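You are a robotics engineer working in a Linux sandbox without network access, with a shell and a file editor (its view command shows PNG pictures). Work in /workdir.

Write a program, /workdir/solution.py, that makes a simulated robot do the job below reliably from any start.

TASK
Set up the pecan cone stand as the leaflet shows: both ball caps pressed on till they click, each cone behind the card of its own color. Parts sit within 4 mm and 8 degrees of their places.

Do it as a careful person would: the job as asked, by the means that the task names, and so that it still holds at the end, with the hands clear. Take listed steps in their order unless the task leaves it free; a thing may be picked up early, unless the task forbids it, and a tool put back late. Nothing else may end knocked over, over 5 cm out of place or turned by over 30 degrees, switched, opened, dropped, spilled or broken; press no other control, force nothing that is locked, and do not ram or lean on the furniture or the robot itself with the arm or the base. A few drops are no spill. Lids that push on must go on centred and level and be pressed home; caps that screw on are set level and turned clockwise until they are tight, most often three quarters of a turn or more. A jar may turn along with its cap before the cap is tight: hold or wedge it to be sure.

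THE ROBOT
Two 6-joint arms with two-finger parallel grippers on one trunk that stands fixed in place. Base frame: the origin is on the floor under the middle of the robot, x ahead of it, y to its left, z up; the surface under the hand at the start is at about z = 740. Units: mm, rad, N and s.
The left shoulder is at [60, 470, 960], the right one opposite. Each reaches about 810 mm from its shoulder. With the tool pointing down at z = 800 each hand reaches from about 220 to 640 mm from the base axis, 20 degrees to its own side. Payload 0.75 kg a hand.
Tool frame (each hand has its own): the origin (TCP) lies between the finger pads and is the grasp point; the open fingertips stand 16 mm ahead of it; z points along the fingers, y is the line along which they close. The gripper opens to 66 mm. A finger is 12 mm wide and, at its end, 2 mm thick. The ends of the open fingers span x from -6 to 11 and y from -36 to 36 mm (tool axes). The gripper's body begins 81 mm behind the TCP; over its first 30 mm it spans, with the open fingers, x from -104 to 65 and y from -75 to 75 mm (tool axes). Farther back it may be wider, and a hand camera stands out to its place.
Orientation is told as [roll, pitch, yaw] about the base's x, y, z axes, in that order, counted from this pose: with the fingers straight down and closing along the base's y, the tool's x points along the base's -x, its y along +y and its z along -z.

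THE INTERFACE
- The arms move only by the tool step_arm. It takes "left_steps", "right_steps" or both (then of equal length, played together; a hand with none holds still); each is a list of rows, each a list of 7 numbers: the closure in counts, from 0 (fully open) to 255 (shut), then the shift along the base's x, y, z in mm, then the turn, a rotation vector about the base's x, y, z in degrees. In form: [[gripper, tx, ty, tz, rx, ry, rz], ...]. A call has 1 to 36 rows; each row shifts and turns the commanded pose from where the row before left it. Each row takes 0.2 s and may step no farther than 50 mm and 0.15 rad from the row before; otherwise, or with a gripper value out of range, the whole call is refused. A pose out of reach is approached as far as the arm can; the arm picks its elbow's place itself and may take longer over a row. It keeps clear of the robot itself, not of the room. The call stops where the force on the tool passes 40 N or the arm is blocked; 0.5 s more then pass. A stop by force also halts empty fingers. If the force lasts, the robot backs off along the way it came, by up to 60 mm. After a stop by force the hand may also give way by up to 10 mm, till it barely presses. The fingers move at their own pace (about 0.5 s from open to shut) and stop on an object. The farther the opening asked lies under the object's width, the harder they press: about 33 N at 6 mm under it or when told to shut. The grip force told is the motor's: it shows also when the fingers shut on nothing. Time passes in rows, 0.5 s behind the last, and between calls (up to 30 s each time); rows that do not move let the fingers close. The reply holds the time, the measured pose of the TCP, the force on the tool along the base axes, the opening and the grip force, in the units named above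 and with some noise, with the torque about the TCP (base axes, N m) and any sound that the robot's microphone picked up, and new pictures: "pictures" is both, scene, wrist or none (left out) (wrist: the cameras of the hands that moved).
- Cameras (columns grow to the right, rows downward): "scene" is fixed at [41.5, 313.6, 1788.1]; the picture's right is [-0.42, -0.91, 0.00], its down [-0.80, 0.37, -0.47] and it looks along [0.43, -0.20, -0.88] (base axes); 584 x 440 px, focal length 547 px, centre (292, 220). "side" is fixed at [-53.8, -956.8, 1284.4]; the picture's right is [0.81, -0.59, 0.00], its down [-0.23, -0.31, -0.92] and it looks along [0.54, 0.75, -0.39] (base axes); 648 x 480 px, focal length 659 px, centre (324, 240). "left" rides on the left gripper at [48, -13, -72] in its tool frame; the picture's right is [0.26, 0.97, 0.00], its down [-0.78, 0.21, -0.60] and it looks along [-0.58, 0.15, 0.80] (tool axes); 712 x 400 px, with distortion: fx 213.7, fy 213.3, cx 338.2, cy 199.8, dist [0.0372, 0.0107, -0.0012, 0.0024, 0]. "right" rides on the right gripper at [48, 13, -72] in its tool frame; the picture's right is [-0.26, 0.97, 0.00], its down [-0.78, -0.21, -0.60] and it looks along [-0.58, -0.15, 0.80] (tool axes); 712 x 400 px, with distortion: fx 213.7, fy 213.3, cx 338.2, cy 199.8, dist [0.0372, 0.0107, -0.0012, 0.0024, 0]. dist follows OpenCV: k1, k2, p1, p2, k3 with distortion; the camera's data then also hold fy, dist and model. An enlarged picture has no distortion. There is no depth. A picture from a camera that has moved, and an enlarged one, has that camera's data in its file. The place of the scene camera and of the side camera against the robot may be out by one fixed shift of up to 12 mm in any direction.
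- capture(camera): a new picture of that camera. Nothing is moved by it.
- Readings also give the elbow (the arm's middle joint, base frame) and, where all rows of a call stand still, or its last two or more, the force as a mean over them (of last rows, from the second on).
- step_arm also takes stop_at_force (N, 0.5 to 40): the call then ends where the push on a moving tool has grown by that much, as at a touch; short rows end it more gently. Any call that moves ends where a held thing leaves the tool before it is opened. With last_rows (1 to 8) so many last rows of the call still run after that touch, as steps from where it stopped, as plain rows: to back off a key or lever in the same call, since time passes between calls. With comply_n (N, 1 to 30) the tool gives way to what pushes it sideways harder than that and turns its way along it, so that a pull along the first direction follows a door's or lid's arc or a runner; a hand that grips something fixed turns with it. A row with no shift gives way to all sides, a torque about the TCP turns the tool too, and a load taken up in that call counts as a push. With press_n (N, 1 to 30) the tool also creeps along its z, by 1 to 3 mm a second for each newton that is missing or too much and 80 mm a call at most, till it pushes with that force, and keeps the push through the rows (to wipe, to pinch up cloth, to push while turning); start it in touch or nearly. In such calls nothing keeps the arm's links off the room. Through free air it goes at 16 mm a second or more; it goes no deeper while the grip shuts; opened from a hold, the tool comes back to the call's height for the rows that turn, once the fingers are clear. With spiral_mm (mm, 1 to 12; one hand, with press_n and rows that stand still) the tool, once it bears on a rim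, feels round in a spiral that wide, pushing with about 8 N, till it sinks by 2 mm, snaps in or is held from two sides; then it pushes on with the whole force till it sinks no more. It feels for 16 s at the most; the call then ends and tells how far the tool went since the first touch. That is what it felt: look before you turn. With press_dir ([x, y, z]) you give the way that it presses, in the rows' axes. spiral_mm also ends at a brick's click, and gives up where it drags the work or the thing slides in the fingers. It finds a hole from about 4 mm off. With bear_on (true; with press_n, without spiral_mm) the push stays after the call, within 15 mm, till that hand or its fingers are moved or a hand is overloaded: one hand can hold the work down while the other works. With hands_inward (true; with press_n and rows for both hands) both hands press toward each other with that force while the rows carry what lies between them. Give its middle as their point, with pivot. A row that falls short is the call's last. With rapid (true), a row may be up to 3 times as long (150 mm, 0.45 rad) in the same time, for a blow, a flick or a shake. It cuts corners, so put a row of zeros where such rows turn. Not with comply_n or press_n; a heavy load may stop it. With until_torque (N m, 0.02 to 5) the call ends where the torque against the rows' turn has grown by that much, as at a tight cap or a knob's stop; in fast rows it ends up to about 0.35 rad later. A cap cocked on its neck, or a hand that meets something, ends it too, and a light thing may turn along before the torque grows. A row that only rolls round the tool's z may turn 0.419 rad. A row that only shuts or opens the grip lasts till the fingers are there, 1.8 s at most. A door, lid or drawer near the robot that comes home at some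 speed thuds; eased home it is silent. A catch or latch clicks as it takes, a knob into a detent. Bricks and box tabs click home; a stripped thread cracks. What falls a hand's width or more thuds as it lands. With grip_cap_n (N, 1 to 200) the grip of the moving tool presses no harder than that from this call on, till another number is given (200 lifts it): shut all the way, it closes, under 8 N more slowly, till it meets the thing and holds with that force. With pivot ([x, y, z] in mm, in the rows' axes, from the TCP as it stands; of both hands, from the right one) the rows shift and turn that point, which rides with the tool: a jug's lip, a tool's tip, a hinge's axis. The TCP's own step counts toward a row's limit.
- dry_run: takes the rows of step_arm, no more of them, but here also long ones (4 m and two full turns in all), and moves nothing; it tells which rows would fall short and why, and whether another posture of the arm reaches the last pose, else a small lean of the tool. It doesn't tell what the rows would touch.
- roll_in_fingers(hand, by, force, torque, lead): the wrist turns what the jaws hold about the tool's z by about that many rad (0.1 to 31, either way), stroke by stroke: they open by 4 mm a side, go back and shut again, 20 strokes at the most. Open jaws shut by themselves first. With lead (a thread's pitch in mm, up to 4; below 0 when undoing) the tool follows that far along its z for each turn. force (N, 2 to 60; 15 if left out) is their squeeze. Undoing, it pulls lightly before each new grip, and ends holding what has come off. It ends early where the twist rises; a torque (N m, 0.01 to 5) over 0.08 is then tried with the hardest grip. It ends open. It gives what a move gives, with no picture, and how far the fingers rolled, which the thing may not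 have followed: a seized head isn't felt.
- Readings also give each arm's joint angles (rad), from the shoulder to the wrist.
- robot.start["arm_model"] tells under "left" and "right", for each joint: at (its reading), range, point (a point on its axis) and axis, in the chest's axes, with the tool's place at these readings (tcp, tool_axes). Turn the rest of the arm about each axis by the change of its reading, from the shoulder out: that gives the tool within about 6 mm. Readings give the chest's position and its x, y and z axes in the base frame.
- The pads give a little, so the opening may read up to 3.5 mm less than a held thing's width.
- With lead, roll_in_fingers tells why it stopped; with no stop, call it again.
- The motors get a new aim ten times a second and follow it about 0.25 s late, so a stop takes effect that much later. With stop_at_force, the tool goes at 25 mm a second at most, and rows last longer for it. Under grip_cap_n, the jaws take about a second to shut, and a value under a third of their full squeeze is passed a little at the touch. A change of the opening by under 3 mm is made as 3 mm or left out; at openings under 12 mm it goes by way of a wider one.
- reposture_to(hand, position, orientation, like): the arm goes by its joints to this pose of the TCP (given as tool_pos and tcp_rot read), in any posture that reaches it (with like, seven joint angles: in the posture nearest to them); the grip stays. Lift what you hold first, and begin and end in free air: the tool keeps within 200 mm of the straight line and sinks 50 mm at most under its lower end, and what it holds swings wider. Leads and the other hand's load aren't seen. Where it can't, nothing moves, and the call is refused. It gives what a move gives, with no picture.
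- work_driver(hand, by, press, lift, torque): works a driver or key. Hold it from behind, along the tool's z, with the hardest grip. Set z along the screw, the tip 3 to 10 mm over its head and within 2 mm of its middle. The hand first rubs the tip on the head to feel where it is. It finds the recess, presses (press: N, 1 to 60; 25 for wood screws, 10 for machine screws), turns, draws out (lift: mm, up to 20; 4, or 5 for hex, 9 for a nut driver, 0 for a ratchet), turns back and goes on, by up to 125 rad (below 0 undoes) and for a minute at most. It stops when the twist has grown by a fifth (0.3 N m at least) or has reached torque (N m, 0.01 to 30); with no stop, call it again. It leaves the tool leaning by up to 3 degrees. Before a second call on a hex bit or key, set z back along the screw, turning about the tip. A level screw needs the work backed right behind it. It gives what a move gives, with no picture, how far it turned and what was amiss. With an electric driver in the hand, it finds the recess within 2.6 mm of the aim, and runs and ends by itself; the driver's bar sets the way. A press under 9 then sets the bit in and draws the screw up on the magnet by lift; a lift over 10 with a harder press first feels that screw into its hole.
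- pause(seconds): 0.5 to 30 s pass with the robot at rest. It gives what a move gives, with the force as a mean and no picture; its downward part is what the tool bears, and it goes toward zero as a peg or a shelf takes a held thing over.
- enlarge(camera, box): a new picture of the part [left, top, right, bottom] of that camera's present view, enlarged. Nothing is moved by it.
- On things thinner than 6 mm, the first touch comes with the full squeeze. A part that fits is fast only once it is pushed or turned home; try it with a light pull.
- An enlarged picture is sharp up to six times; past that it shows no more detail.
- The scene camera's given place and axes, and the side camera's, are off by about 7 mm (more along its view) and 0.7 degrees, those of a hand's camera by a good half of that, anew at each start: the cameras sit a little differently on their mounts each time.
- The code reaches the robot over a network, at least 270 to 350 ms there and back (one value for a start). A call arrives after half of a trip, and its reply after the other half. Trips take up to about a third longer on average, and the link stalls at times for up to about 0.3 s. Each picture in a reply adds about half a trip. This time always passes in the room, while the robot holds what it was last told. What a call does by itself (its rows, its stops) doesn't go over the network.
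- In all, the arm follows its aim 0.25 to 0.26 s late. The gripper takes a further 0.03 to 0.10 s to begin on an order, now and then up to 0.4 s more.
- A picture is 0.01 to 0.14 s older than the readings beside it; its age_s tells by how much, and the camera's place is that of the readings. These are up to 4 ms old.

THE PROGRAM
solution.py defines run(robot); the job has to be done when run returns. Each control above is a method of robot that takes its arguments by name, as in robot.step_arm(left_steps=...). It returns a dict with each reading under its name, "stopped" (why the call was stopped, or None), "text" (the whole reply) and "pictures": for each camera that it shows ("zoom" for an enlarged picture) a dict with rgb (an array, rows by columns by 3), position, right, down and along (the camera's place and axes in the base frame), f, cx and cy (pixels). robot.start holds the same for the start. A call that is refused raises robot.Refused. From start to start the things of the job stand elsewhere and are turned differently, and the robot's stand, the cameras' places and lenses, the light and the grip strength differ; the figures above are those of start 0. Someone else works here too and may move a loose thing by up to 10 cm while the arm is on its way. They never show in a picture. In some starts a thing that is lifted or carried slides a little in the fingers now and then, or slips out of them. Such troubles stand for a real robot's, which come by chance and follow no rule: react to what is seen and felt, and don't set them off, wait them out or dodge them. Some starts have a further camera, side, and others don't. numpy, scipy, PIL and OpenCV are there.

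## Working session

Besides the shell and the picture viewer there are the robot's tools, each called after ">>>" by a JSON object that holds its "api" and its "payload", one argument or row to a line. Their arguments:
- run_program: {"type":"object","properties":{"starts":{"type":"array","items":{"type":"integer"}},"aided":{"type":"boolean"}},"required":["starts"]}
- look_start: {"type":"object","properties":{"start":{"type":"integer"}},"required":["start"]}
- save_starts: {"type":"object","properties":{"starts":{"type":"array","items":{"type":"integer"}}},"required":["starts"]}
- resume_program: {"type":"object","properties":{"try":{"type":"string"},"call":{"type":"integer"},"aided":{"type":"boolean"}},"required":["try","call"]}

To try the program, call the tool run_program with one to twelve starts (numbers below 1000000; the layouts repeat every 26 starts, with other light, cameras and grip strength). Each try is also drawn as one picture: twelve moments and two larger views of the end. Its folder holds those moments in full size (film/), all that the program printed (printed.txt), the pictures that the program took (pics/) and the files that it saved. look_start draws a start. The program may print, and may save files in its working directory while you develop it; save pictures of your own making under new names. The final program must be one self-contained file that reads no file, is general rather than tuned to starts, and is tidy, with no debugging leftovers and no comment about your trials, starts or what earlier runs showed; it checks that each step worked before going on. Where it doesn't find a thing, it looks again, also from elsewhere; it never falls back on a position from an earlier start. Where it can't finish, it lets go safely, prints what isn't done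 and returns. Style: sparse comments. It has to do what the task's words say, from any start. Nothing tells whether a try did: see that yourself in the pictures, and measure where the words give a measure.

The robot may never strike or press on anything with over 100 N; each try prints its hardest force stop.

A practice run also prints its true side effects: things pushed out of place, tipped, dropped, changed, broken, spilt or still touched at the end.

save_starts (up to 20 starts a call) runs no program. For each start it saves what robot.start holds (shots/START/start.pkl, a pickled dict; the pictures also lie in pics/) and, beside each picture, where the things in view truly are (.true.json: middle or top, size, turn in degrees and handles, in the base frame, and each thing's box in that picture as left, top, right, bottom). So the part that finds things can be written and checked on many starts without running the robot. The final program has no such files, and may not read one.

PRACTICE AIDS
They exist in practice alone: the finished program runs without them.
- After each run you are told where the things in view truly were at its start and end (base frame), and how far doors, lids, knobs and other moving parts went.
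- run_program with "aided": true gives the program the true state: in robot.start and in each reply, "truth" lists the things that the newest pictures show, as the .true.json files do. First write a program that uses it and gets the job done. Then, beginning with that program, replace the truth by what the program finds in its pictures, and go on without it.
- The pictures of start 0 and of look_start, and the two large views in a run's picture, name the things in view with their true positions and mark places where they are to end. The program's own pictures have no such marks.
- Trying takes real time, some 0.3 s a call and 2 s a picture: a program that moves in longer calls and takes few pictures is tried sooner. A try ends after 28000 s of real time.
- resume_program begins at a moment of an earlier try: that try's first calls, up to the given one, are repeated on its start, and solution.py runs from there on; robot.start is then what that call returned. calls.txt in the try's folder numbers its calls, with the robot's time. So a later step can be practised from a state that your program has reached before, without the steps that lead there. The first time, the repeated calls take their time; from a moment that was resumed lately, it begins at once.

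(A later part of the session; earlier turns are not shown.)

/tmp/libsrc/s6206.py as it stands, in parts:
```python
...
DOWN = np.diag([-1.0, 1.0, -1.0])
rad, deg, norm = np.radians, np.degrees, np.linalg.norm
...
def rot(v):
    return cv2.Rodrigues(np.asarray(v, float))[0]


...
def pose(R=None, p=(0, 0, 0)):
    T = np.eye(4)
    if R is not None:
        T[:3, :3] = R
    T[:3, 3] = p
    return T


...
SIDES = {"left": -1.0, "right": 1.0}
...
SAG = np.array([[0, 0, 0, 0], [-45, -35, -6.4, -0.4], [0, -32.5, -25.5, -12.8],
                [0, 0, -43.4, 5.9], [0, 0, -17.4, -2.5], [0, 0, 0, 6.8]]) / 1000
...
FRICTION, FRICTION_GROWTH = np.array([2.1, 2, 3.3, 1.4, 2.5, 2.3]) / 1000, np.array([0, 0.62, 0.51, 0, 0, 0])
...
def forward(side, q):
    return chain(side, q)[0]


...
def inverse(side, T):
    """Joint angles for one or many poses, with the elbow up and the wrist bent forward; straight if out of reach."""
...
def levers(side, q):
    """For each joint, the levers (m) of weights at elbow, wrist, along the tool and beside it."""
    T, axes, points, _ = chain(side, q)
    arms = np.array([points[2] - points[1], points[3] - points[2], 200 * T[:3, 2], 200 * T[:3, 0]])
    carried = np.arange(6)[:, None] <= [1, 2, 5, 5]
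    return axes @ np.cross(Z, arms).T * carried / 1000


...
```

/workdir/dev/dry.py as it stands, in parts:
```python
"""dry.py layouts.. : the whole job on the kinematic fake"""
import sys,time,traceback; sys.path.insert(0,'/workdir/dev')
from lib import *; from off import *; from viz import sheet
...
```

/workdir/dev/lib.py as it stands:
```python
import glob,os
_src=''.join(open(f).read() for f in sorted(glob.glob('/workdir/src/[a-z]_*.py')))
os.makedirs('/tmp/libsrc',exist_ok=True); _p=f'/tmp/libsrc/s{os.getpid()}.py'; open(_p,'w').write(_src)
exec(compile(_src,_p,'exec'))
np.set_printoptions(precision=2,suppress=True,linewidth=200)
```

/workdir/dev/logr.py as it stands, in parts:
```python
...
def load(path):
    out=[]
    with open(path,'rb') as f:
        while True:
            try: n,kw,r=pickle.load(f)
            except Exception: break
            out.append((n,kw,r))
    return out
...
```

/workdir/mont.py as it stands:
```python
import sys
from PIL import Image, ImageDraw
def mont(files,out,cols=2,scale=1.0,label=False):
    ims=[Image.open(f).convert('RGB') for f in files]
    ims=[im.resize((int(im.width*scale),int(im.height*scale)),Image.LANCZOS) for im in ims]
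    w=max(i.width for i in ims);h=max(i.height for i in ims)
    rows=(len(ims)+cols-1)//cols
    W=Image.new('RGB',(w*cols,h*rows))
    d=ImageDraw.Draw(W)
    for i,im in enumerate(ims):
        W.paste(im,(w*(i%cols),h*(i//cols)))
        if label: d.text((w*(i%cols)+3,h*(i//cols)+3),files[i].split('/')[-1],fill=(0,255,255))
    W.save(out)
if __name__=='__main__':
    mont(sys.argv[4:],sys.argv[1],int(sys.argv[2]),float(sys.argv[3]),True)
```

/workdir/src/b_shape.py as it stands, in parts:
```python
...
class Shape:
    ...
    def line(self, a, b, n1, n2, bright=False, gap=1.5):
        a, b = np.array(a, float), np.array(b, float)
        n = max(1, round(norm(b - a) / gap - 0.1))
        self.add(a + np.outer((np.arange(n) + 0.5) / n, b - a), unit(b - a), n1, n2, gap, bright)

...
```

View /workdir/runs/030_start0/film.png

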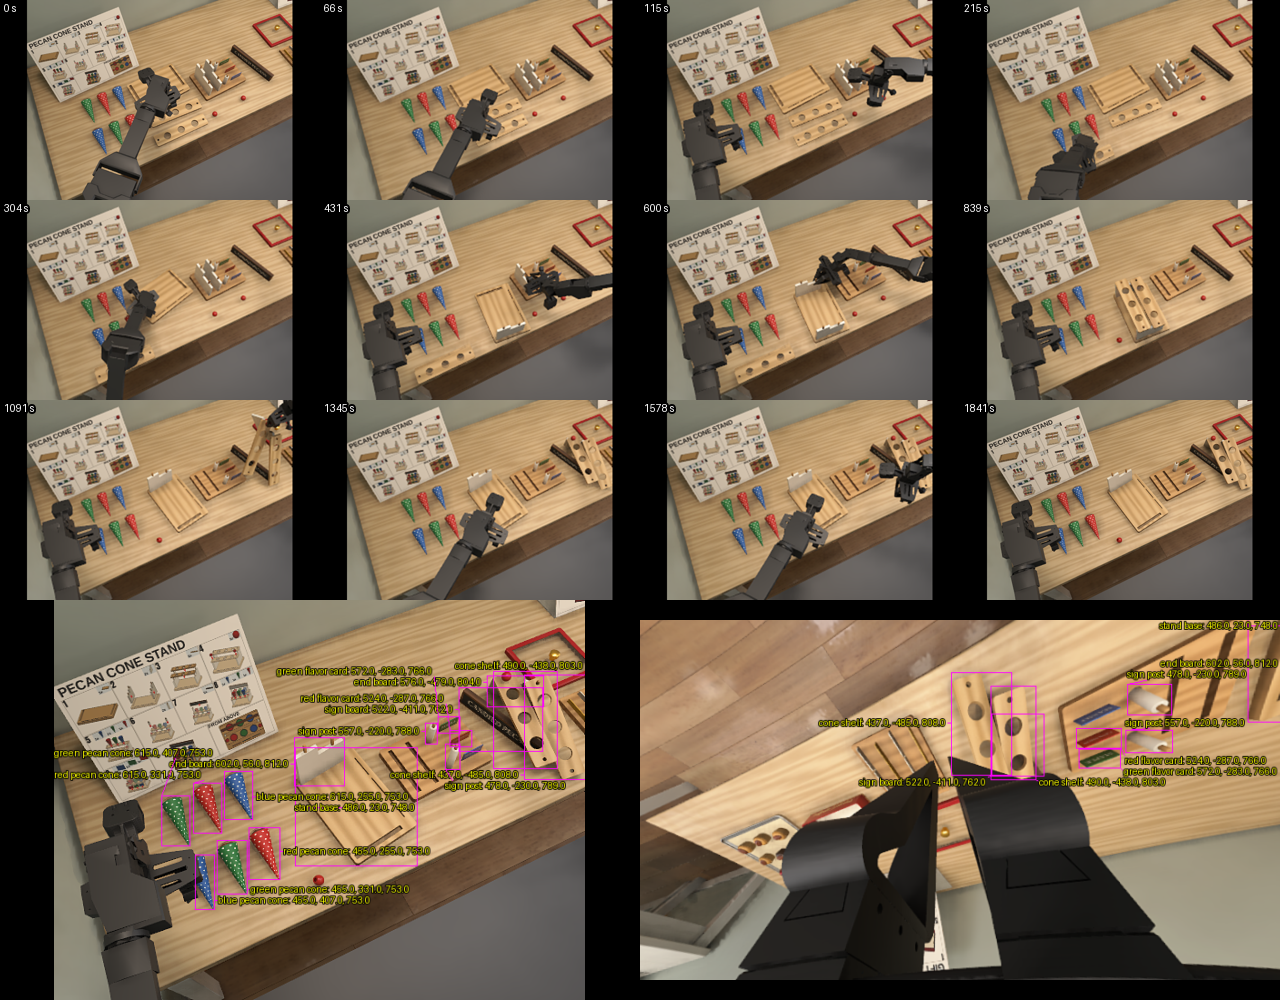

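```bash
cd /workdir && sed -n '/^\[319\]/,/^\[327\]/p' runs/030_start0/dev.txt | cut -c1-200; echo ==27; grep -n "TROUBLE\|review \[(" runs/030_start27/dev.txt | head -8 | cut -c1-200; awk '/CHECKPOINT red card/{f=1} f' runs/030_start27/dev.txt | head -24 | cut -c1-200; echo ==37;  grep -B3 -A1 "TROUBLE" runs/030_start37/dev.txt | cut -c1-220; awk '/CHECKPOINT red card/{f=1} f' runs/030_start37/dev.txt | head -24 | cut -c1-200
```

```text
[319] descend miss [ 0.3 -0.2  1. ] [-0.  -0.  -0.2] z 875.4 way [ 1.  1.  1.  1. -1.  1.]
[322] look39 right0.84,scene0.90,side0.82 cap 0.63 d[-0.4  0.1 -0.5] [ 0.  -0.1  0. ] | base 0.86 d[0. 0. 0.] [ 0. -0. -0.] rb[0.7 0.8 0.5]0.17 1.6s
[323] descend miss [-1.4 -0.7 -1.1] [-0.1  0.1  0.2] z 877.8 way [ 1.  1.  1.  1. -1.  1.]
[324] descend miss [-0.8 -1.1 -0.5] [ 0.   0.4 -0.2] z 877.1 way [ 1.  1.  1.  1. -1.  1.]
[325] descend miss [-0.8 -1.   0.8] [-0.3  0.1  0.1] z 875.9 way [ 1.  1.  1.  1. -1.  1.]
[326] move miss [-1.8 -2.6 -3.4] [-0.8  0.3  0.1] z 871.0 F [4.9, 10.1, 9.4]
[327] move miss [-0.9 -3.7 -6.3] [-1.1  0.6  0.1] z 865.9 F [-0.9, -1.6, 6.9]
==27
386:[511] review [('sign', [763.0, -246.0, 762.0], True)]
387:[511] TROUBLE the sign isn't where it was
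406:[539] TROUBLE out of the right arm's reach
697:[890] TROUBLE there is no part for the blue card
701:[923] TROUBLE there is no part for the blue card
705:[958] TROUBLE there is no part for the blue card
709:[993] TROUBLE there is no part for the blue card
713:[1028] TROUBLE there is no part for the blue card
[881] CHECKPOINT red card wall 2277s
[890] look109 right0.82,scene0.87,side0.88,scene0.87,side0.88 base 0.87 d[ 0.3  0.1 -0. ] [-0.  0. -0.] rb[-1.1  0.5 -1.1]0.18 1.7s
[890] holds True left end board off [-0.3 -0.4  0. ] tilt 0.2
[890] holds True right end board off [-0.2 -0.2  0. ] tilt 0.2
[890] holds True front shelf off [-0.2  0.2  0.3] tilt 0.3
[890] holds True back shelf off [ 0.3  0.4 -0. ] tilt 0.3
[890] holds True left ball cap off [0.1 0.2 0.4] tilt 0.3
[890] holds True right ball cap off [ 0.3 -0.1  0.4] tilt 0.3
[890] holds True blue back cone off [ 0.3 -0.6 -0.9] tilt 0.2
[890] holds True green back cone off [ 0.1 -0.4 -1.1] tilt 0.2
[890] holds True red back cone off [-0.1 -0.3 -1. ] tilt 0.1
[890] holds True left sign post off [-0.2  0.2  0. ] tilt 0.3
[890] holds True right sign post off [0.5 0.  0.1] tilt 0.1
[890] holds True sign off [ 0.7 -0.   0. ] tilt 1.1
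[890] holds True blue front cone off [-0.2 -0.3 -0.8] tilt 0.2
[890] holds True red front cone off [-0.2 -0.4 -0.6] tilt 0.5
[890] holds True green card off [0.1 0.2 0.3] tilt 0.8
[890] CHECKPOINT inspect wall 2293s
[890] TROUBLE there is no part for the blue card
[890] recover ...
[899] review []
[923] recover lost ['blue card']
[923] TROUBLE there is no part for the blue card
[923] recover ...
==37
[266] set_fingers 36 -> 36.3
[269] look37 right0.91 cap 0.78 d[-0.8 -0.3  0. ] [0. 0. 0.] rb[ 0.2 -0.2  0.7]0.15 0.4s
[271] review [('green cone', [402.0, 332.0, 753.0], False), ('cap', [345.0, -208.0, 751.0], True)]
[271] TROUBLE the green cone isn't where it was
[271] recover ...
--
[313] set_fingers 36 -> 36.3
[316] look42 right0.94 cap 0.84 d[ 1.  -0.1  0. ] [0. 0. 0.] rb[1.7 0.3 1.8]0.36 0.5s
[318] review [('red cone', [409.0, 271.0, 753.0], True)]
[318] TROUBLE the red cone isn't where it was
[318] recover ...
--
[329] set_fingers 36 -> 36.3
[331] look43 right0.65 cap 0.00 d[0.8 1.9 0. ] [ 0.  0. -0.] rb[ 1.3 -0.4  0. ]0.07 0.7s
[333] review [('cap', [329.0, -365.0, 751.0], True)]
[333] TROUBLE the cap isn't where it was
[333] recover ...
--
[368] push (19, 19, 19) at [497.1 -36.3 852.6] F [2.3, 2.4, 25.2] w 22.2 
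[369] push (22, 22, 22) at [497.4 -36.2 852.3] F [9.4, 7.9, 32.9] w 22.2 
[370] !! stopped in row 3 (right hand): the force on the tool passed its limit at 41 N (the readings are from after the stop); the commanded pose is now the measured one ['stops so far: 1, the hardest at 41 N', 'stopped 
[370] TROUBLE the right arm was stopped
[370] recover ...
--
[400] !! None ['stops so far: 1, the hardest at 41 N']
[400] push (25, 25, 25) at [495.5 -31.9 852. ] F [-4.8, -4.3, 34.4] w 22.2 
[401] !! stopped in row 2 (right hand): the force on the tool passed its limit at 43 N (the readings are from after the stop); the commanded pose is now the measured one ['stops so far: 2, the hardest at 43 N', 'stopped 
[401] TROUBLE the right arm was stopped
[401] recover ...
--
[434] put_up right right ball cap
[435] !! None ['stops so far: 2, the hardest at 43 N']
[438] look52 right0.74,scene0.85,side0.81 cap 0.41 d[ 0.4  0.2 -0.1] [-0.1 -0.   0. ] | base 0.76 d[0.1 0.2 0. ] [ 0.  0. -0.] rb[0.4 0.5 0.1]0.17 2.0s
[438] TROUBLE the cap isn't to be seen where it should be
[438] recover ...
[920] CHECKPOINT red card wall 2177s
[921] !! None ['stops so far: 2, the hardest at 43 N']
[922] !! None ['stops so far: 2, the hardest at 43 N']
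[923] !! None ['stops so far: 2, the hardest at 43 N']
[927] !! None ['stops so far: 2, the hardest at 43 N']
[929] look121 right0.83,scene0.85,side0.90,scene0.85,side0.89 base 0.90 d[ 0. -1. -0.] [ 0. -0. -0.] rb[-0.7  0.3 -0.3]0.20 1.4s
[929] holds True left end board off [-0.1  0.2  0.1] tilt 0.1
[929] holds True right end board off [ 0.1  0.1 -0.1] tilt 0.2
[929] holds True front shelf off [-0.3  0.   0.2] tilt 0.2
[929] holds True back shelf off [0.6 0.6 0.3] tilt 0.1
[929] holds True left ball cap off [ 0.  -0.2 -0.2] tilt 0.1
[929] holds True right ball cap off [0.1 0.1 0.7] tilt 0.1
[929] holds True blue back cone off [ 0.3 -0.5 -1. ] tilt 0.2
[929] holds True green back cone off [ 0.4 -0.3 -0.7] tilt 0.3
[929] holds True left sign post off [ 0.3 -0.3  0.1] tilt 0.1
[929] holds True right sign post off [0.3 0.3 0.3] tilt 0.2
[929] holds True sign off [-0.1 -0.  -0.1] tilt 0.8
[929] holds True blue front cone off [-0.2 -0.2 -0.2] tilt 0.7
[929] holds True green front cone off [-0.5 -0.4 -0.3] tilt 1.9
[929] holds True red front cone off [-0.2 -0.3 -0.4] tilt 0.3
[929] holds True green card off [0.2 0.3 0.2] tilt 1.4
[929] CHECKPOINT inspect wall 2192s
```

```bash
cd /workdir && awk '/grasp right blue card/{f=1} f' runs/030_start30/dev.txt | grep -v "descend\|^ " | cut -c1-230 | head -70
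```

```text
[734] grasp right blue card at [ 479. -261.  746.] lean 10
[735] set_fingers 14 -> 14.3
[737] look99 right0.94 blue card 0.91 d[ 0.1 -0.6  0. ] [0.  0.  0.1] rb[ 0.7  1.1 -0.9]0.16 0.3s
[739] review []
[741] move miss [ 1.2 -0.1  0.8] [ 0.  -0.  -0.1] z 794.4 F [2.9, 1.3, 3.8]
[742] set_fingers 0 -> 0.7
[743] move miss [-2.1 -1.2 -2. ] [-0.1  0.4  0.2] z 809.2 F [0.4, 1.0, -5.6]
[744] move miss [-1.7 -1.3 -1.4] [ 0.1  0.3 -0.2] z 825.6 F [-0.3, -0.3, -6.7]
[744] put_up right blue card
[749] look100 right0.81,scene0.75,side0.83 blue card 0.96 d[-1.  -0.8 -0. ] [0.1 0.  0.4] | base 0.81 d[ 0.  -0.5  0. ] [ 0. -0. -0.] rb[ 0.1 -0.3 -0.3]0.38 1.3s
[753] look101 right0.76,scene0.89,side0.82 blue card 0.88 d[-0.7  1.4 -2.9] [-0.   0.9  0.8] | base 0.81 d[ 0.2 -0.3  0. ] [ 0. -0. -0.] rb[ 0.1  0.6 -0.9]0.41 0.9s
[755] move miss [ 0.7 -0.4 -0.1] [0.2 0.  0.3] z 801.6 F [2.5, 2.9, 3.3]
[756] move miss [-1.3 -0.1 -4.9] [-0.1  0.2  0.1] z 799.4 F [-12.4, -14.2, 4.5]
[757] push (3, 3, 3, 0, 0) at [482.8 -28.4 798.8] F [-8.7, -9.6, 5.0] w 0.7 
[760] look102 right0.78,scene0.88,side0.84 blue card 0.86 d[ 0.5  0.1 -0.5] [ 0.2 -0.6 -0.2] | base 0.82 d[0.5 0.9 0. ] [-0.  -0.   0.3] rb[ 0.1  0.7 -0.6]0.54 1.1s
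[760] holds True blue card off [ 0.6 -2.2  1.8] tilt 6.3
[761] set_fingers 14 -> 13.9
[762] move miss [-2.  -2.4 -4.6] [-0.5  0.6  0.1] z 829.1 F [0.7, 0.3, -6.5]
[765] look103 right0.73,scene0.87,side0.87 blue card 0.91 d[-0.5  1.5 -2.9] [-6.1  3.   1.9] rb[-0.   0.2 -0.9]0.72 2.6s
[765] holds True blue card off [ 0.9  1.3 -0.9] tilt 1.7
[765] CHECKPOINT blue card wall 1841s
[765] grasp right green card at [ 574. -260.  746.] lean 10
[766] set_fingers 14 -> 13.9
[768] look104 right0.77 green card 0.93 d[-0.1 -1.8  0. ] [0.  0.  0.1] rb[-0.3  0.5 -1.2]0.18 0.3s
[770] review []
[773] move miss [3.8 0.3 5.1] [ 0.2 -1.   0.1] z 791.2 F [-13.2, -4.2, 0.9]
[774] set_fingers 0 -> 0.7
[775] move miss [-1.7 -1.2 -2.6] [-0.1  0.2  0.1] z 806.8 F [2.1, 0.8, -6.1]
[776] move miss [-1.6 -1.2 -1.5] [0.  0.2 0. ] z 823.2 F [0.1, 0.0, -5.6]
[776] put_up right green card
[776] TROUBLE the green card sits awkwardly in the fingers
[776] recover ...
[786] review []
[786] recover lost []
[786] put_up right green card
[786] TROUBLE the green card sits awkwardly in the fingers
[786] recover ...
[795] review []
[795] recover lost []
[795] put_up right rack
[799] look105 right0.75,scene0.97,side0.44 green card 0.95 d[ 0.4  0.6 -3.8] [0.2 0.1 0.1] | rack 0.68 d[-2.1 -2.3  0. ] [ 0.   0.  -0.3] rb[ 0.  -0.3 -0.6]0.46 1.5s
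[803] look106 right0.79,scene0.96,side0.46 green card 0.96 d[ 0.2 -0.3 -0.4] [-0.4 -0.1 -0.1] | rack 0.70 d[-0.1 -0.1  0. ] [0. 0. 0.] rb[ 0.1 -0.1 -0.9]0.25 1.6s
[806] move miss [ 0.7 -0.2 -0. ] [-0.  -0.1  0.1] z 799.1 F [-1.9, -1.1, 3.7]
[807] move miss [-0.3 -1.9 -2.4] [-0.2 -0.1  0.1] z 794.4 F [-14.0, -4.9, 6.1]
[808] push (3, 3, 3, 0, 0) at [ 564.7 -260.7  793.9] F [-1.4, -0.4, 4.8] w 0.7 
[811] look107 right0.82,scene0.96,side0.63 green card 0.93 d[ 1.8 -0.7  0.8] [-0.6 -4.4 -0.1] | rack 0.79 d[1.1 0.3 0. ] [0.  0.  0.3] rb[ 0.  -0.2 -1.2]0.13 1.5s
[811] holds True rack off [-1.8 -2.7  0.4] tilt 10.0
[812] set_fingers 14 -> 13.9
[813] move miss [-1.3 -0.  -0.9] [-0.   0.3  0. ] z 819.3 F [-0.2, -1.6, -6.5]
[816] look108 right0.83,scene0.97,side0.70 green card 0.95 d[ 0.2 -0.6 -1.9] [-0.3  5.1  0.4] rb[ 1.3  0.3 -3.6]0.15 1.8s
[816] holds True rack off [-1.3 -0.8 -1.3] tilt 5.0
[816] grasp right green card at [ 574. -261.  745.] lean 12
[817] set_fingers 14 -> 13.9
[819] look109 right0.80 green card 0.94 d[-0.8 -0.6 -2.7] [-0.1  1.1  0.1] rb[ 0.9 -0.  -2.4]0.43 0.2s
[821] review []
[823] move miss [0.2 0.2 0.3] [-0.3 -0.1  0.2] z 792.0 F [-1.2, -0.8, 2.7]
[824] set_fingers 0 -> 0.7
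[825] move miss [-2.  -1.1 -3.2] [-0.4  0.8 -0.4] z 808.0 F [4.0, 2.2, -5.7]
[826] move miss [-1.8 -1.2 -1.8] [-0.4  0.5 -0.5] z 824.8 F [0.3, 0.4, -5.8]
[826] put_up right green card
[830] look110 right0.90,scene0.87,side0.86 green card 0.93 d[-1.1  0.1  2.1] [0.3 0.8 0.8] | base 0.91 d[0.4 0.  0. ] [-0.  0.  0.] rb[-0.9 -0.6  0.1]0.54 1.1s
[834] look111 right0.94,scene0.85,side0.89 green card 0.96 d[-0.5  0.1  0.3] [ 0.1  0.  -0.1] | base 0.93 d[-0.   0.1  0. ] [-0.  0.  0.] rb[-1.2 -0.5  0.2]0.38 0.8s
[836] move miss [-0.4 -0.8 -3.7] [-0.3  0.1 -0.4] z 802.7 F [0.2, 0.4, 8.3]
[837] move miss [-0.9 -1.  -0.7] [-0.   0.1  0.1] z 810.2 F [0.4, -0.5, -6.2]
[839] move miss [ 0.3 -0.1 -2.7] [-0.2 -0.1  0.2] z 801.7 F [-7.8, -9.0, 6.2]
[840] move miss [-0.5 -0.7 -0.3] [-0.2  0.   0.1] z 809.8 F [-0.6, 0.0, -6.2]
[842] move miss [-0.3 -0.5 -2.9] [-0.3  0.1  0.1] z 801.9 F [0.4, -1.7, 6.5]
[843] move miss [-0.5 -1.5 -0.8] [-0.2  0.1 -0.3] z 810.3 F [0.6, 2.0, -5.0]
[847] look112 right0.92,scene0.85,side0.86 green card 0.97 d[ 0.1  0.  -0. ] [-0.1  0.1 -0.2] | base 0.92 d[0.1 0.1 0. ] [-0.  0. -0.] rb[-0.9 -0.4  0.3]0.26 0.9s
[849] move miss [ 0.1 -0.6 -2.6] [-0.1 -0.1 -0. ] z 801.7 F [-8.5, -11.9, 4.2]
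```

```bash
cd /workdir && sed -n '/^\[354\]/,/^\[382\]/p' runs/030_start37/dev.txt | grep -v "stops so far: ., the hardest at .. N'\]$" | cut -c1-200; sed -n '/^\[771\]/,/^\[773\]/p' runs/030_start30/dev.txt | cut -c1-200;  python3 mont.py /tmp/m.png 1 0.72 runs/030_start30/looks/111.jpg runs/030_start30/looks/112.jpg; python3 - <<'EOF'
from PIL import Image
a=Image.open('/workdir/runs/030_start27/looks/109.jpg'); b=Image.open('/tmp/m.png'); w=a.width//5
c=Image.new('RGB',(max(b.width,1540),b.height+350)); c.paste(b,(0,0)); c.paste(a.crop((0,0,3*w,a.height)).resize((1540,int(a.height*1540/3/w))),(0,b.height)); c.save('/tmp/m.png')
EOF
```

```text
[771] descend miss [ 1.1  0.9 -0.1] [ 0.3 -0.3 -0. ] z 821.4 way [ 1.  1.  1.  1. -1. -1.]
[772] descend miss [0.5 0.2 0.4] [-0.2  0.1  0.1] z 820.9 way [ 1.  1.  1.  1. -1. -1.]
[773] move miss [3.8 0.3 5.1] [ 0.2 -1.   0.1] z 791.2 F [-13.2, -4.2, 0.9]
```

View /tmp/m.png

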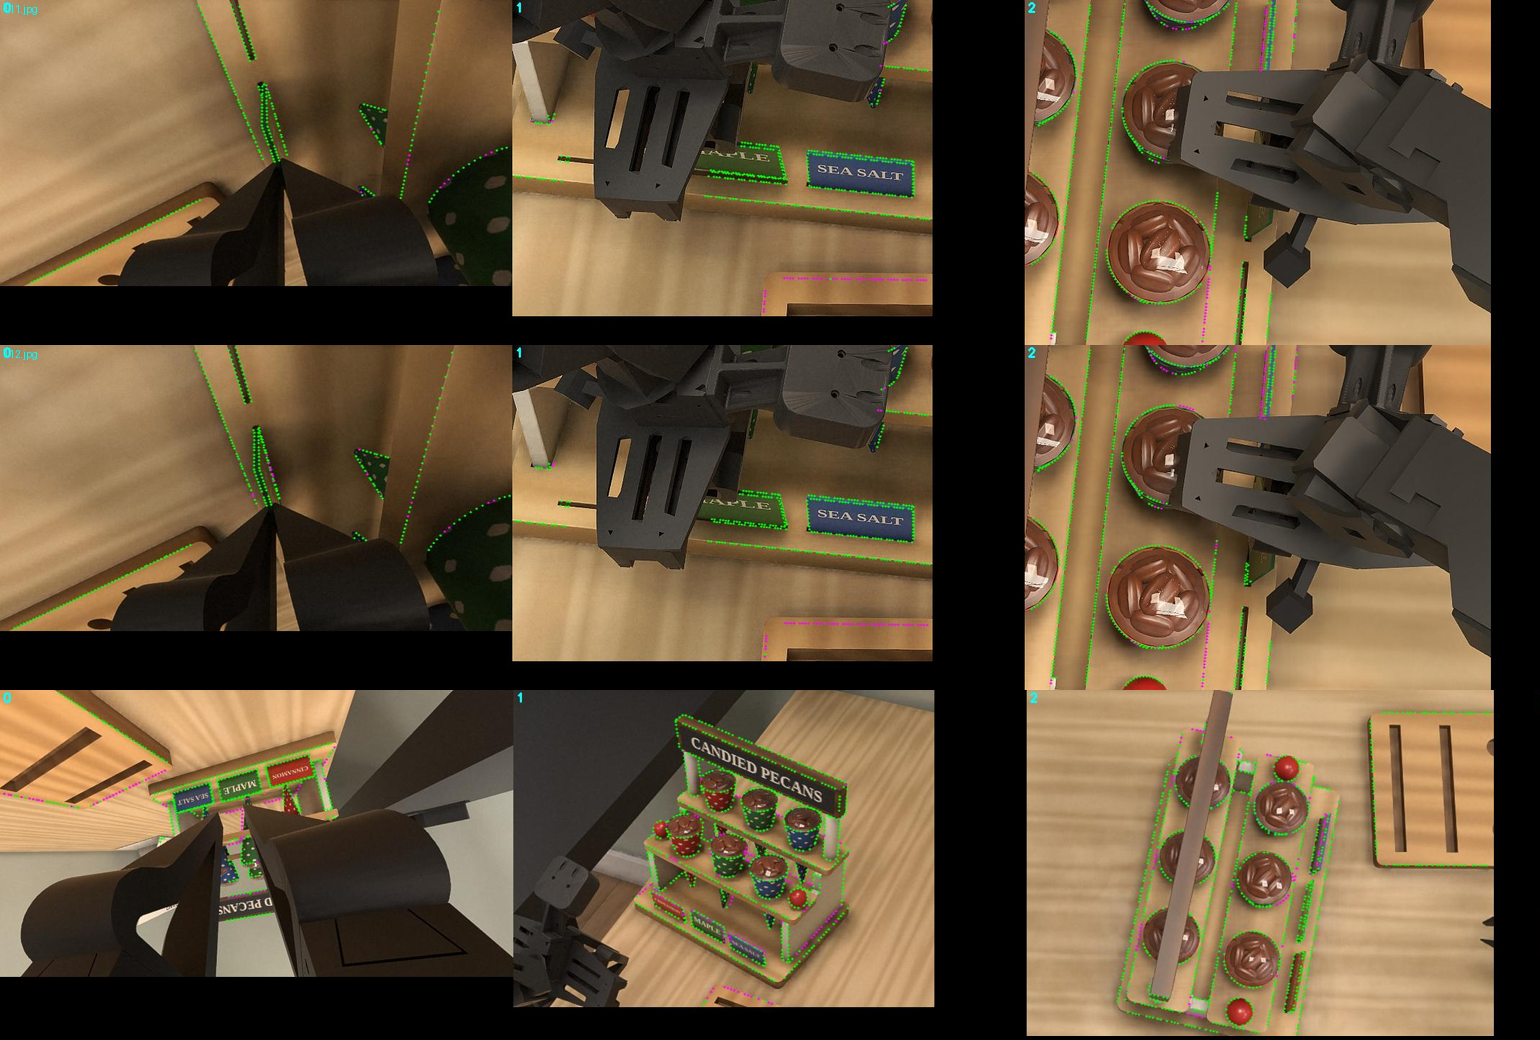

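```bash
cd /workdir && awk '/put_up right (left|right) ball cap/{f=1} /CHECKPOINT|TROUBLE/{f=0} f' runs/030_start37/dev.txt | grep -v "descend\|stops so far: ., the hardest at .. N'\]$" | cut -c1-170 | head -64; for r in 27 37; do awk '/put_up right (blue|green|red) card/{f=1} /CHECKPOINT|TROUBLE/{f=0} f' runs/030_start$r/dev.txt | grep "move\|holds\|push" | cut -c1-150; done
```

```text
[293] put_up right left ball cap
[297] look39 right0.76,scene0.85,side0.85 cap 0.75 d[ 0.1  0.1 -0.2] [-0.2 -0.1  0.1] | base 0.83 d[ 0. -0.  0.] [ 0.  -0.  -0.1] rb[ 0.3 -0.1 -1.3]0.18 1.6s
[301] look40 right0.73,scene0.85,side0.83 cap 0.77 d[ 0.3 -0.2  0. ] [0.1 0.1 0. ] | base 0.80 d[0.1 0.1 0. ] [ 0. -0.  0.] rb[ 0.5 -0.1 -0.8]0.18 1.6s
[303] move miss [ 0.4 -0.4  0.3] [-0. -0. -0.] z 865.2 F [0.4, 1.1, 3.3]
[304] move miss [ 0.4 -0.5 -2.7] [-0.1  0.1 -0. ] z 860.2 F [2.2, 2.2, 10.2]
[305] push (9, 9, 9) at [285.6  33.2 860. ] F [3.2, 7.1, 13.0] w 22.2 
[306] !! None ['heard: snap']
[306] push (13, 13, 13) at [285.4  33.  858.8] F [3.8, 6.4, 16.9] w 22.2 SNAP
[307] push (0, 0) at [285.5  32.9 859. ] F [-2.7, -7.1, 5.5] w 22.2 
[308] set_fingers 36 -> 36.3
[309] move miss [-0.4 -0.9  0.9] [-0.   0.   0.2] z 890.0 F [1.6, 2.5, -4.9]
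[312] look41 right0.76,scene0.80,side0.83 cap 0.86 d[ 0.  -0.   0.1] [ 0.   0.  -0.2] rb[ 0.2  0.1 -1. ]0.27 0.8s
[312] holds True left ball cap off [ 0.1 -0.5  0.1] tilt 0.1
[353] put_up right right ball cap
[357] look45 right0.78,scene0.81,side0.82 cap 0.75 d[0.6 1.6 2.1] [-1.   0.2  0.1] | base 0.78 d[ 0.  -0.2  0. ] [-0.   0.   0.2] rb[0.5 1.4 0. ]0.37 2.0s
[361] look46 right0.77,scene0.83,side0.81 cap 0.76 d[-0.1 -0.3 -0.3] [ 0.3 -0.1 -0.1] | base 0.79 d[ 0.1 -0.2  0. ] [-0.   0.  -0.1] rb[ 0.5  1.1 -0.1]0.21 1.8s
[363] move miss [-0.5 -0.7 -2.1] [-0.1  0.3 -0.2] z 862.6 F [1.3, 0.4, 5.7]
[364] move miss [-0.2 -0.4 -1.9] [-0.2  0.2 -0. ] z 854.3 F [2.1, 1.4, 6.5]
[365] push (9, 9, 9) at [497.5 -36.2 853.6] F [5.4, 4.2, 10.6] w 22.6 
[366] push (13, 13, 13) at [497.2 -36.3 853. ] F [-1.5, -1.9, 14.0] w 22.6 
[367] push (16, 16, 16) at [497.1 -36.2 852.8] F [0.6, 1.0, 20.2] w 22.2 
[368] push (19, 19, 19) at [497.1 -36.3 852.6] F [2.3, 2.4, 25.2] w 22.2 
[369] push (22, 22, 22) at [497.4 -36.2 852.3] F [9.4, 7.9, 32.9] w 22.2 
[370] !! stopped in row 3 (right hand): the force on the tool passed its limit at 41 N (the readings are from after the stop); the commanded pose is now the measured one 
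[382] put_up right right ball cap
[387] look47 right0.82,scene0.84,side0.83 cap 0.73 d[0.2 1.3 0.2] [-0.3  0.   0. ] | base 0.81 d[0.1 0.5 0. ] [ 0. -0.  0.] rb[ 0.6  0.9 -0.7]0.15 2.0s
[391] look48 right0.82,scene0.86,side0.83 cap 0.78 d[-0.  -0.3  0.8] [0.1 0.1 0.1] | base 0.82 d[-0.2 -0.1  0. ] [ 0.  -0.   0.1] rb[ 0.6  1.1 -0.8]0.24 2.2s
[393] move miss [ 1.9 -1.3  0.6] [ 0.1 -0.1 -0.3] z 858.3 F [0.6, 2.1, 2.9]
[394] move miss [-0.5 -0.8 -3. ] [-0.   0.1 -0.2] z 853.9 F [-1.4, -1.6, 5.4]
[395] push (9, 9, 9) at [494.6 -32.1 853.4] F [-7.1, -7.0, 7.6] w 22.2 
[396] push (13, 13, 13) at [494.4 -31.9 852.6] F [-0.6, -1.0, 14.8] w 22.2 
[397] push (16, 16, 16) at [495.  -31.9 852.5] F [4.5, 6.0, 22.0] w 22.2 
[398] push (19, 19, 19) at [494.8 -31.9 852.3] F [-6.3, -6.0, 24.3] w 22.2 
[399] push (22, 22, 22) at [495.5 -31.9 852.1] F [2.5, 3.8, 31.3] w 22.2 
[400] push (25, 25, 25) at [495.5 -31.9 852. ] F [-4.8, -4.3, 34.4] w 22.2 
[401] !! stopped in row 2 (right hand): the force on the tool passed its limit at 43 N (the readings are from after the stop); the commanded pose is now the measured one 
[434] put_up right right ball cap
[438] look52 right0.74,scene0.85,side0.81 cap 0.41 d[ 0.4  0.2 -0.1] [-0.1 -0.   0. ] | base 0.76 d[0.1 0.2 0. ] [ 0.  0. -0.] rb[0.4 0.5 0.1]0.17 2.0s
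[449] put_up right right ball cap
[454] look53 right0.76,scene0.81,side0.81 cap 0.68 d[0.6 0.5 0. ] [ 0.  -0.1 -0. ] | base 0.77 d[0.2 0.  0. ] [ 0.  -0.   0.1] rb[0.7 1.  0.1]0.14 2.1s
[458] look54 right0.78,scene0.84,side0.81 cap 0.67 d[-0.1 -0.2 -0. ] [-0. -0.  0.] | base 0.77 d[-0.  -0.1  0. ] [ 0. -0. -0.] rb[0.9 0.7 0. ]0.11 2.1s
[460] move miss [-0.3 -0.8 -3.3] [-0.1  0.1  0.1] z 870.8 F [-0.7, -1.1, 5.9]
[461] move miss [ 0.  -0.6 -4.3] [-0.2  0.1 -0. ] z 863.8 F [-2.7, -3.5, 5.7]
[462] push (9, 9, 9) at [499.3 -32.2 863.5] F [8.3, 7.2, 10.6] w 22.2 
[463] push (13, 13, 13) at [498.3 -32.4 863.1] F [-0.3, 1.0, 14.1] w 22.2 
[464] push (16, 16, 16) at [496.  -32.  859.7] F [6.3, 6.4, 17.0] w 22.2 SNAP
[465] push (0, 0) at [495.7 -32.  859.9] F [-7.1, -5.1, 2.5] w 22.2 
[466] set_fingers 36 -> 36.3
[467] move miss [-0.3  1.2  1.1] [ 0.3 -0.   0.2] z 890.7 F [3.5, 3.0, -4.7]
[470] look55 right0.78,scene0.83,side0.83 cap 0.82 d[-0.4  0.3  0.7] [ 0.   0.  -0.2] rb[ 0.4  1.  -0.2]0.14 0.9s
[470] holds True right ball cap off [-0.1  0.3  0.7] tilt 0.1
[737] move miss [ 1.2  1.1 -4.4] [ 0.2 -0.5  0.1] z 803.5 F [-8.9, -8.9, 9.2]
[738] move miss [1.7 0.6 0.5] [ 0.2 -0.1 -0.4] z 809.3 F [2.7, 2.7, -5.8]
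[745] move miss [ 0.6 -0.2 -1.1] [ 0.  -0.5  0.1] z 800.2 F [-8.1, -6.7, 2.6]
[746] move miss [-0.2  0.7 -2.4] [ 0.1 -0.5  0.1] z 794.4 F [-4.7, -5.2, 5.8]
[747] push (3, 3, 3, 0, 0) at [449.9 -62.5 793.4] F [-2.6, -2.7, 5.0] w 0.7 
[750] holds True blue card off [ 0.9 -3.9  0.9] tilt 6.6
[752] move miss [ 0.7 -0.1  0.1] [ 0.  -0.2 -0.1] z 817.1 F [2.1, 2.2, -5.5]
[755] holds True blue card off [-0.2 -1.9  0.5] tilt 6.8
[779] move miss [0.7 0.4 0.1] [0.1 0.1 0. ] z 800.8 F [-1.0, -1.7, 4.8]
[780] move miss [-1.4 -1.4 -6.4] [-0.5  0.2  0.1] z 800.3 F [-9.1, -12.2, 9.5]
[781] push (3, 3, 3, 0, 0) at [378.9 -44.2 800.2] F [-2.5, -5.1, 6.2] w 0.7 
[784] holds False green card off [ 1.3 -2.2  4.2] tilt 6.4
[785] move miss [-0.2 -0.4 -0.7] [-0.1 -0.2 -0. ] z 812.7 F [2.1, 1.5, -5.6]
[791] move miss [ 1.4 -0.2 -4.6] [-0.3 -0.1 -0. ] z 805.4 F [-5.3, -7.2, 11.3]
[792] move miss [ 1.1 -1.  -0. ] [-0.1  0.  -0.3] z 811.4 F [2.2, 2.3, -5.4]
[796] move miss [ 0.7 -0.9 -4.5] [-0.3 -0.   0.1] z 805.3 F [-5.5, -6.7, 10.1]
[797] move miss [-0.1 -1.9 -0.9] [-0.2  0.  -0. ] z 812.2 F [2.2, 2.2, -6.6]
[803] move miss [ 0.4  0.9 -0.7] [ 0.   0.1 -0.2] z 802.9 F [-1.6, -3.3, 3.2]
[804] move miss [-1.9 -0.9 -5. ] [-0.4 -0.1 -0. ] z 800.1 F [-8.5, -12.5, 8.0]
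[805] push (3, 3, 3, 0, 0) at [378.6 -43.7 800. ] F [-5.8, -6.3, 6.2] w 0.7 
[808] holds False green card off [ 1.3 -2.   4.2] tilt 5.7
[809] move miss [-1.  -1.  -1.4] [-0.1 -0.   0. ] z 813.5 F [1.9, 2.3, -5.9]
[813] move miss [-0.8 -1.5 -4.4] [-0.4  0.3  0.2] z 805.1 F [1.5, 1.6, 8.2]
[814] move miss [ 0.9 -0.3 -0.5] [-0.1 -0.2 -0.3] z 811.7 F [2.1, 2.2, -5.8]
[816] move miss [ 0.5 -1.  -4.4] [ 0.  -0.   0.1] z 805.2 F [-7.3, -8.8, 9.5]
[817] move miss [-1.2 -2.6 -2.1] [-0.3  0.3 -0.3] z 813.4 F [5.5, 7.1, -4.7]
[827] move miss [-0.1 -1.8 -4.1] [-0.1  0.1  0.1] z 805.7 F [0.2, -1.2, 7.3]
[828] move miss [-0.9 -1.2 -1.4] [-0.5  0.3 -0.1] z 813.6 F [4.9, 6.5, -5.3]
[833] move miss [0.1 0.7 1.2] [ 0.   0.2 -0. ] z 800.4 F [1.8, 1.7, 4.7]
[834] move miss [-1.7 -0.4 -5.1] [-0.2  0.2 -0.3] z 799.7 F [-8.8, -13.6, 7.9]
[835] push (3, 3, 3, 0, 0) at [379.3 -44.4 799.7] F [-4.7, -7.2, 5.7] w 0.7 
[838] holds True green card off [ 1.4 -2.8  3.3] tilt 6.1
[840] move miss [ 0.3 -0.7 -1.5] [-0.3 -0.1 -0.1] z 826.1 F [2.6, 2.2, -6.1]
[843] holds True green card off [0.6 0.3 0.6] tilt 0.1
[871] move miss [ 0.1 -0.9 -0. ] [-0.1  0.1 -0.1] z 799.6 F [-2.3, -6.2, 3.4]
[872] move miss [-0.4  0.3 -2.6] [ 0.2  0.2 -0.2] z 795.1 F [-4.6, -11.5, 10.2]
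[873] push (3, 3, 3, 0, 0) at [302.8 -26.6 794.7] F [-1.2, -4.8, 6.8] w 0.7 
[876] holds True red card off [ 0.6 -2.7  0.4] tilt 8.4
[878] move miss [-0.5 -0.4 -0.6] [-0.1  0.1 -0. ] z 818.5 F [1.0, 0.8, -6.5]
[881] holds True red card off [ 0.5 -2.   0.5] tilt 6.3
[834] move miss [ 0.5  0.1 -0.4] [0.  0.2 0.1] z 802.3 F [-0.2, -0.7, 3.0]
[835] move miss [ 0.  -0.4 -2. ] [-0.2 -0.1  0.2] z 796.8 F [-10.0, -9.0, 6.6]
[836] push (3, 3, 3, 0, 0) at [446.9 -75.3 796.8] F [-9.7, -8.3, 4.8] w 0.7 
[839] holds True blue card off [-0.3 -2.   0.2] tilt 6.4
[841] move miss [0.  0.5 2.6] [ 0.1 -0.  -0. ] z 817.3 F [2.3, 1.5, -4.8]
[844] holds True blue card off [-0.2 -2.   0.5] tilt 6.6
[866] move miss [ 0.4 -0.4 -0.4] [-0.   0.1 -0.1] z 802.6 F [0.9, 1.5, 3.3]
[867] move miss [-0.8 -1.8 -5.2] [-0.3  0.   0.2] z 800.3 F [-6.5, -8.7, 8.5]
[868] push (3, 3, 3, 0, 0) at [374.5 -52.3 799.9] F [-3.3, -4.9, 6.0] w 0.7 
[871] holds False green card off [ 1.1 -1.5  3.3] tilt 7.4
[872] move miss [-0.7 -1.1  0.6] [0.  0.1 0.2] z 812.4 F [2.7, 2.5, -4.8]
[874] move miss [ 0.5  0.1 -3.1] [-0.3 -0.1 -0.1] z 804.3 F [-5.1, -6.6, 10.4]
[875] move miss [-1.1 -0.7  0.5] [ 0.1 -0.1  0.1] z 811.3 F [1.0, 1.8, -6.6]
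[879] move miss [0.5 0.8 0.7] [ 0.2 -0.3 -0.2] z 800.6 F [-1.3, -2.1, 3.4]
[880] move miss [-0.1 -0.4 -2.8] [-0.1  0.   0.3] z 797.1 F [-4.0, -5.3, 7.3]
[881] push (3, 3, 3, 0, 0) at [373.1 -54.5 796.5] F [-4.3, -6.0, 4.7] w 0.7 
[884] holds True green card off [ 1.4 -3.2  0.5] tilt 9.1
[886] move miss [-1.2  0.5 -0.2] [0.  0.1 0.5] z 821.0 F [0.4, 0.3, -5.8]
[889] holds True green card off [0.9 0.6 0.2] tilt 0.1
[910] move miss [ 0.8 -0.2 -0.4] [ 0.1  0.  -0.1] z 801.4 F [0.7, -1.0, 2.4]
[911] move miss [ 0.1  0.3 -2.6] [ 0.3  0.4 -0.2] z 796.6 F [-4.0, -9.2, 8.2]
[912] push (3, 3, 3, 0, 0) at [303.4 -30.5 796.4] F [0.4, 2.5, 5.2] w 0.7 
[915] holds True red card off [ 0.7 -2.6  0.4] tilt 7.8
[917] move miss [ 0.4 -0.8  0.3] [-0.2 -0.2 -0.1] z 821.0 F [1.1, 1.3, -6.2]
[920] holds True red card off [ 0.6 -1.9  0.5] tilt 6.4
```

```bash
cd /workdir && export OMP_NUM_THREADS=1 && cat > /tmp/lag.py <<'EOF'
import sys,glob,pickle; sys.path.insert(0,'/workdir/dev')
from lib import *; from logr import load
D=[]
for run in sys.argv[1:]:
    L=load(f'/workdir/runs/{run}/log.pkl'); aim={}; q={}
    rd=lambda r,h: pose(Rotation.from_euler('xyz',r[h+'_tcp_rot']).as_matrix()@DOWN,r[h+'_tool_pos'])
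    for i,(n,kw,r) in enumerate(L):
        if n=='reposture_to': h=kw['hand']; aim[h]=pose(Rotation.from_euler('xyz',kw['orientation']).as_matrix()@DOWN,kw['position']); q[h]=inverse(SIDES[h],rd(r,h))
        if n=='step_arm':
            h='left' if 'left_steps' in kw else 'right'; s=SIDES[h]
            if h not in aim: continue
            A=[inverse(s,aim[h])]
            for x in kw[h+'_steps']:
                aim[h]=pose(rot(rad(np.array(x[4:])))@aim[h][:3,:3],aim[h][:3,3]+x[1:4]); A.append(inverse(s,aim[h]))
            q1=inverse(s,rd(r,h)); A=np.array(A)
            if r['stopped']: aim[h]=rd(r,h)
            elif len(A)>5: D.append((run,h,i,q[h],q1,A,r[h+'_gripper_width'],kw[h+'_steps'][0][0]))
            q[h]=q1
pickle.dump(D,open('/tmp/lag.pkl','wb')); print(len(D))
EOF
python3 /tmp/lag.py 030_start0 030_start27 030_start30 030_start37
cat > /tmp/lag2.py <<'EOF'
import sys,pickle; sys.path.insert(0,'/workdir/dev')
from lib import *
D=pickle.load(open('/tmp/lag.pkl','rb'))
im=np.full((900,1500,3),255,np.uint8)
for k,run in enumerate(sorted({d[0] for d in D})):
  for row,j in enumerate((1,2)):
    x0,y0=k*375,row*450
    for v in (-30,-20,-10,0,10,20,30): cv2.line(im,(x0,y0+225-v*7),(x0+370,y0+225-v*7),(200,200,200) if v else (0,0,0))
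    cv2.putText(im,f'{run} j{j}',(x0+5,y0+14),0,.5,(0,0,0))
    for r,h,i,q0,q1,A,w,c in D:
        if r!=run or c==255: continue
        s=SIDES[h]; sag=(levers(s,q1)*SAG).sum(1)[j]; a=A[:,j]; lag=a[-1]-q1[j]-sag
        way=np.sign(lag); moved=(q1[j]-q0[j])*way
        col=(200,0,0) if h=='left' else (0,0,220)
        cv2.circle(im,(int(x0-sag*1000*(10,18)[row]),int(y0+225-lag*7000)),2,col,-1 if moved>0.004 else 1)
    for sg in (1,-1): cv2.line(im,(x0,int(y0+225-sg*FRICTION[j]*7000)),(x0+370,int(y0+225-sg*(FRICTION[j]*1000+FRICTION_GROWTH[j]*370/(10,18)[row])*7)),(0,160,0))
cv2.imwrite('/tmp/m.png',im[...,::-1])
EOF
python3 /tmp/lag2.py
```

```text
1935
```

View /tmp/m.png

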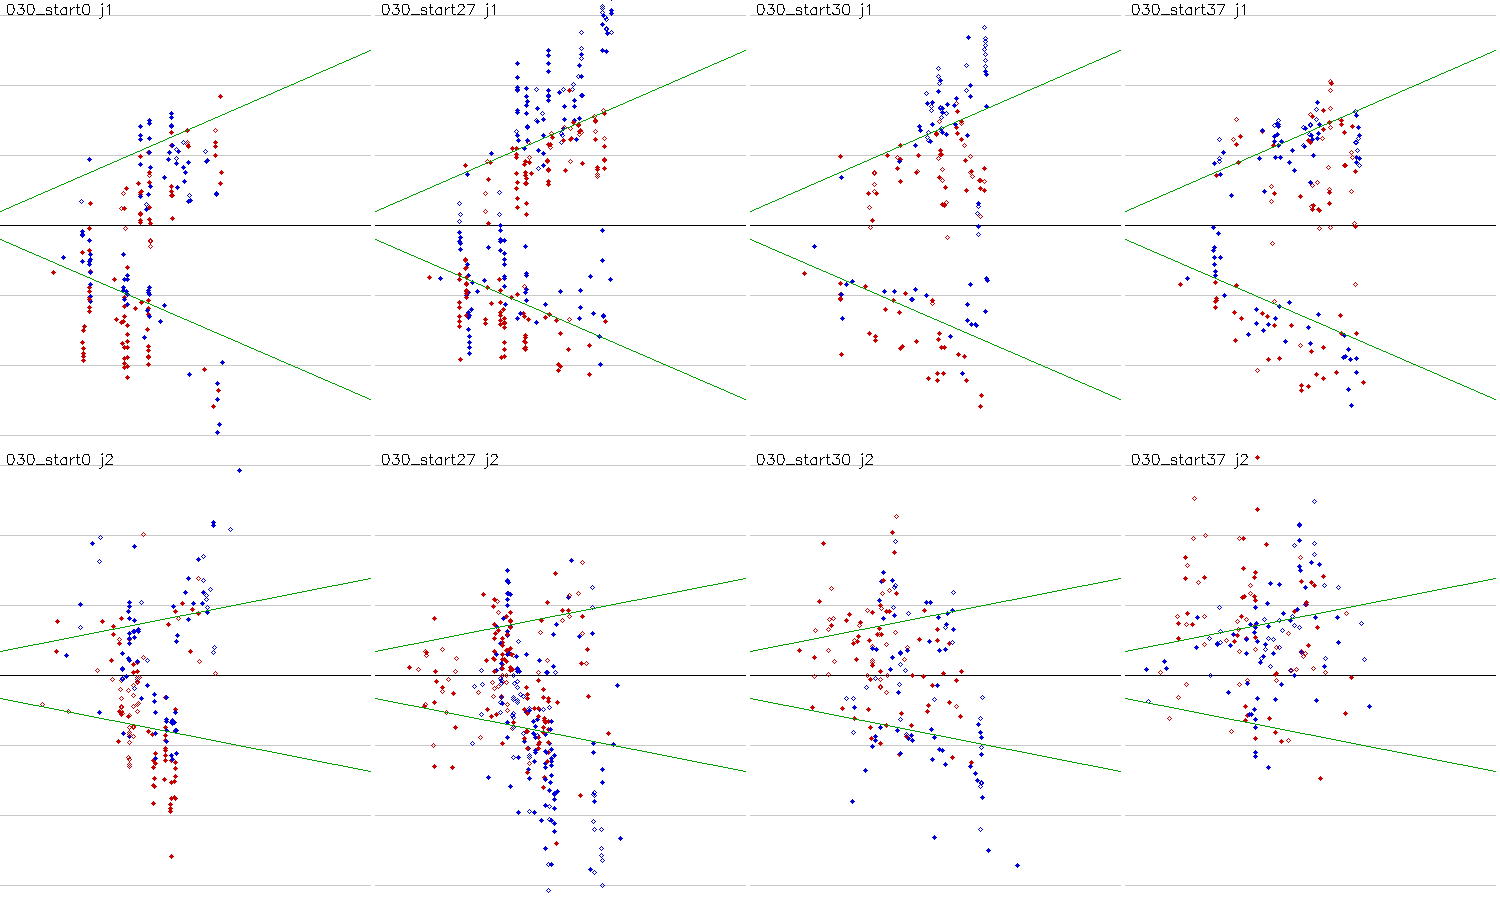

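```bash
cd /workdir && export OMP_NUM_THREADS=1 && cat > /tmp/lag3.py <<'EOF'
import sys,pickle; sys.path.insert(0,'/workdir/dev')
from lib import *
D=pickle.load(open('/tmp/lag.pkl','rb'))
im=np.full((1000,1500,3),255,np.uint8)
for k,run in enumerate(sorted({d[0] for d in D})):
  for col_,h0 in enumerate(('left','right')):
    x0,y0=col_*750,k*250
    for v in (-15,-10,-5,0,5,10,15): cv2.line(im,(x0,y0+125-v*7),(x0+740,y0+125-v*7),(200,200,200) if v else (0,0,0))
    cv2.putText(im,f'{run} {h0} xyz=rgb',(x0+5,y0+14),0,.5,(0,0,0))
    for r,h,i,q0,q1,A,w,c in D:
        if r!=run or h!=h0: continue
        s=SIDES[h]; sag=(levers(s,q1)*SAG).sum(1)
        if norm(forward(s,q1)[:3,3]-forward(s,q0)[:3,3])<120: continue
        way=np.clip((A[-1]-A[-4])/0.002,-1,1)
        e=forward(s,q1+sag+way*(FRICTION+FRICTION_GROWTH*abs(sag)))[:3,3]-forward(s,A[-1])[:3,3]
        for v,col in zip(e,((220,0,0),(0,170,0),(0,0,220))): cv2.circle(im,(int(x0+i*.6),int(y0+125-v*7)),2,col,-1)
cv2.imwrite('/tmp/m.png',im[...,::-1])
EOF
python3 /tmp/lag3.py
```

```text
(no output)
```

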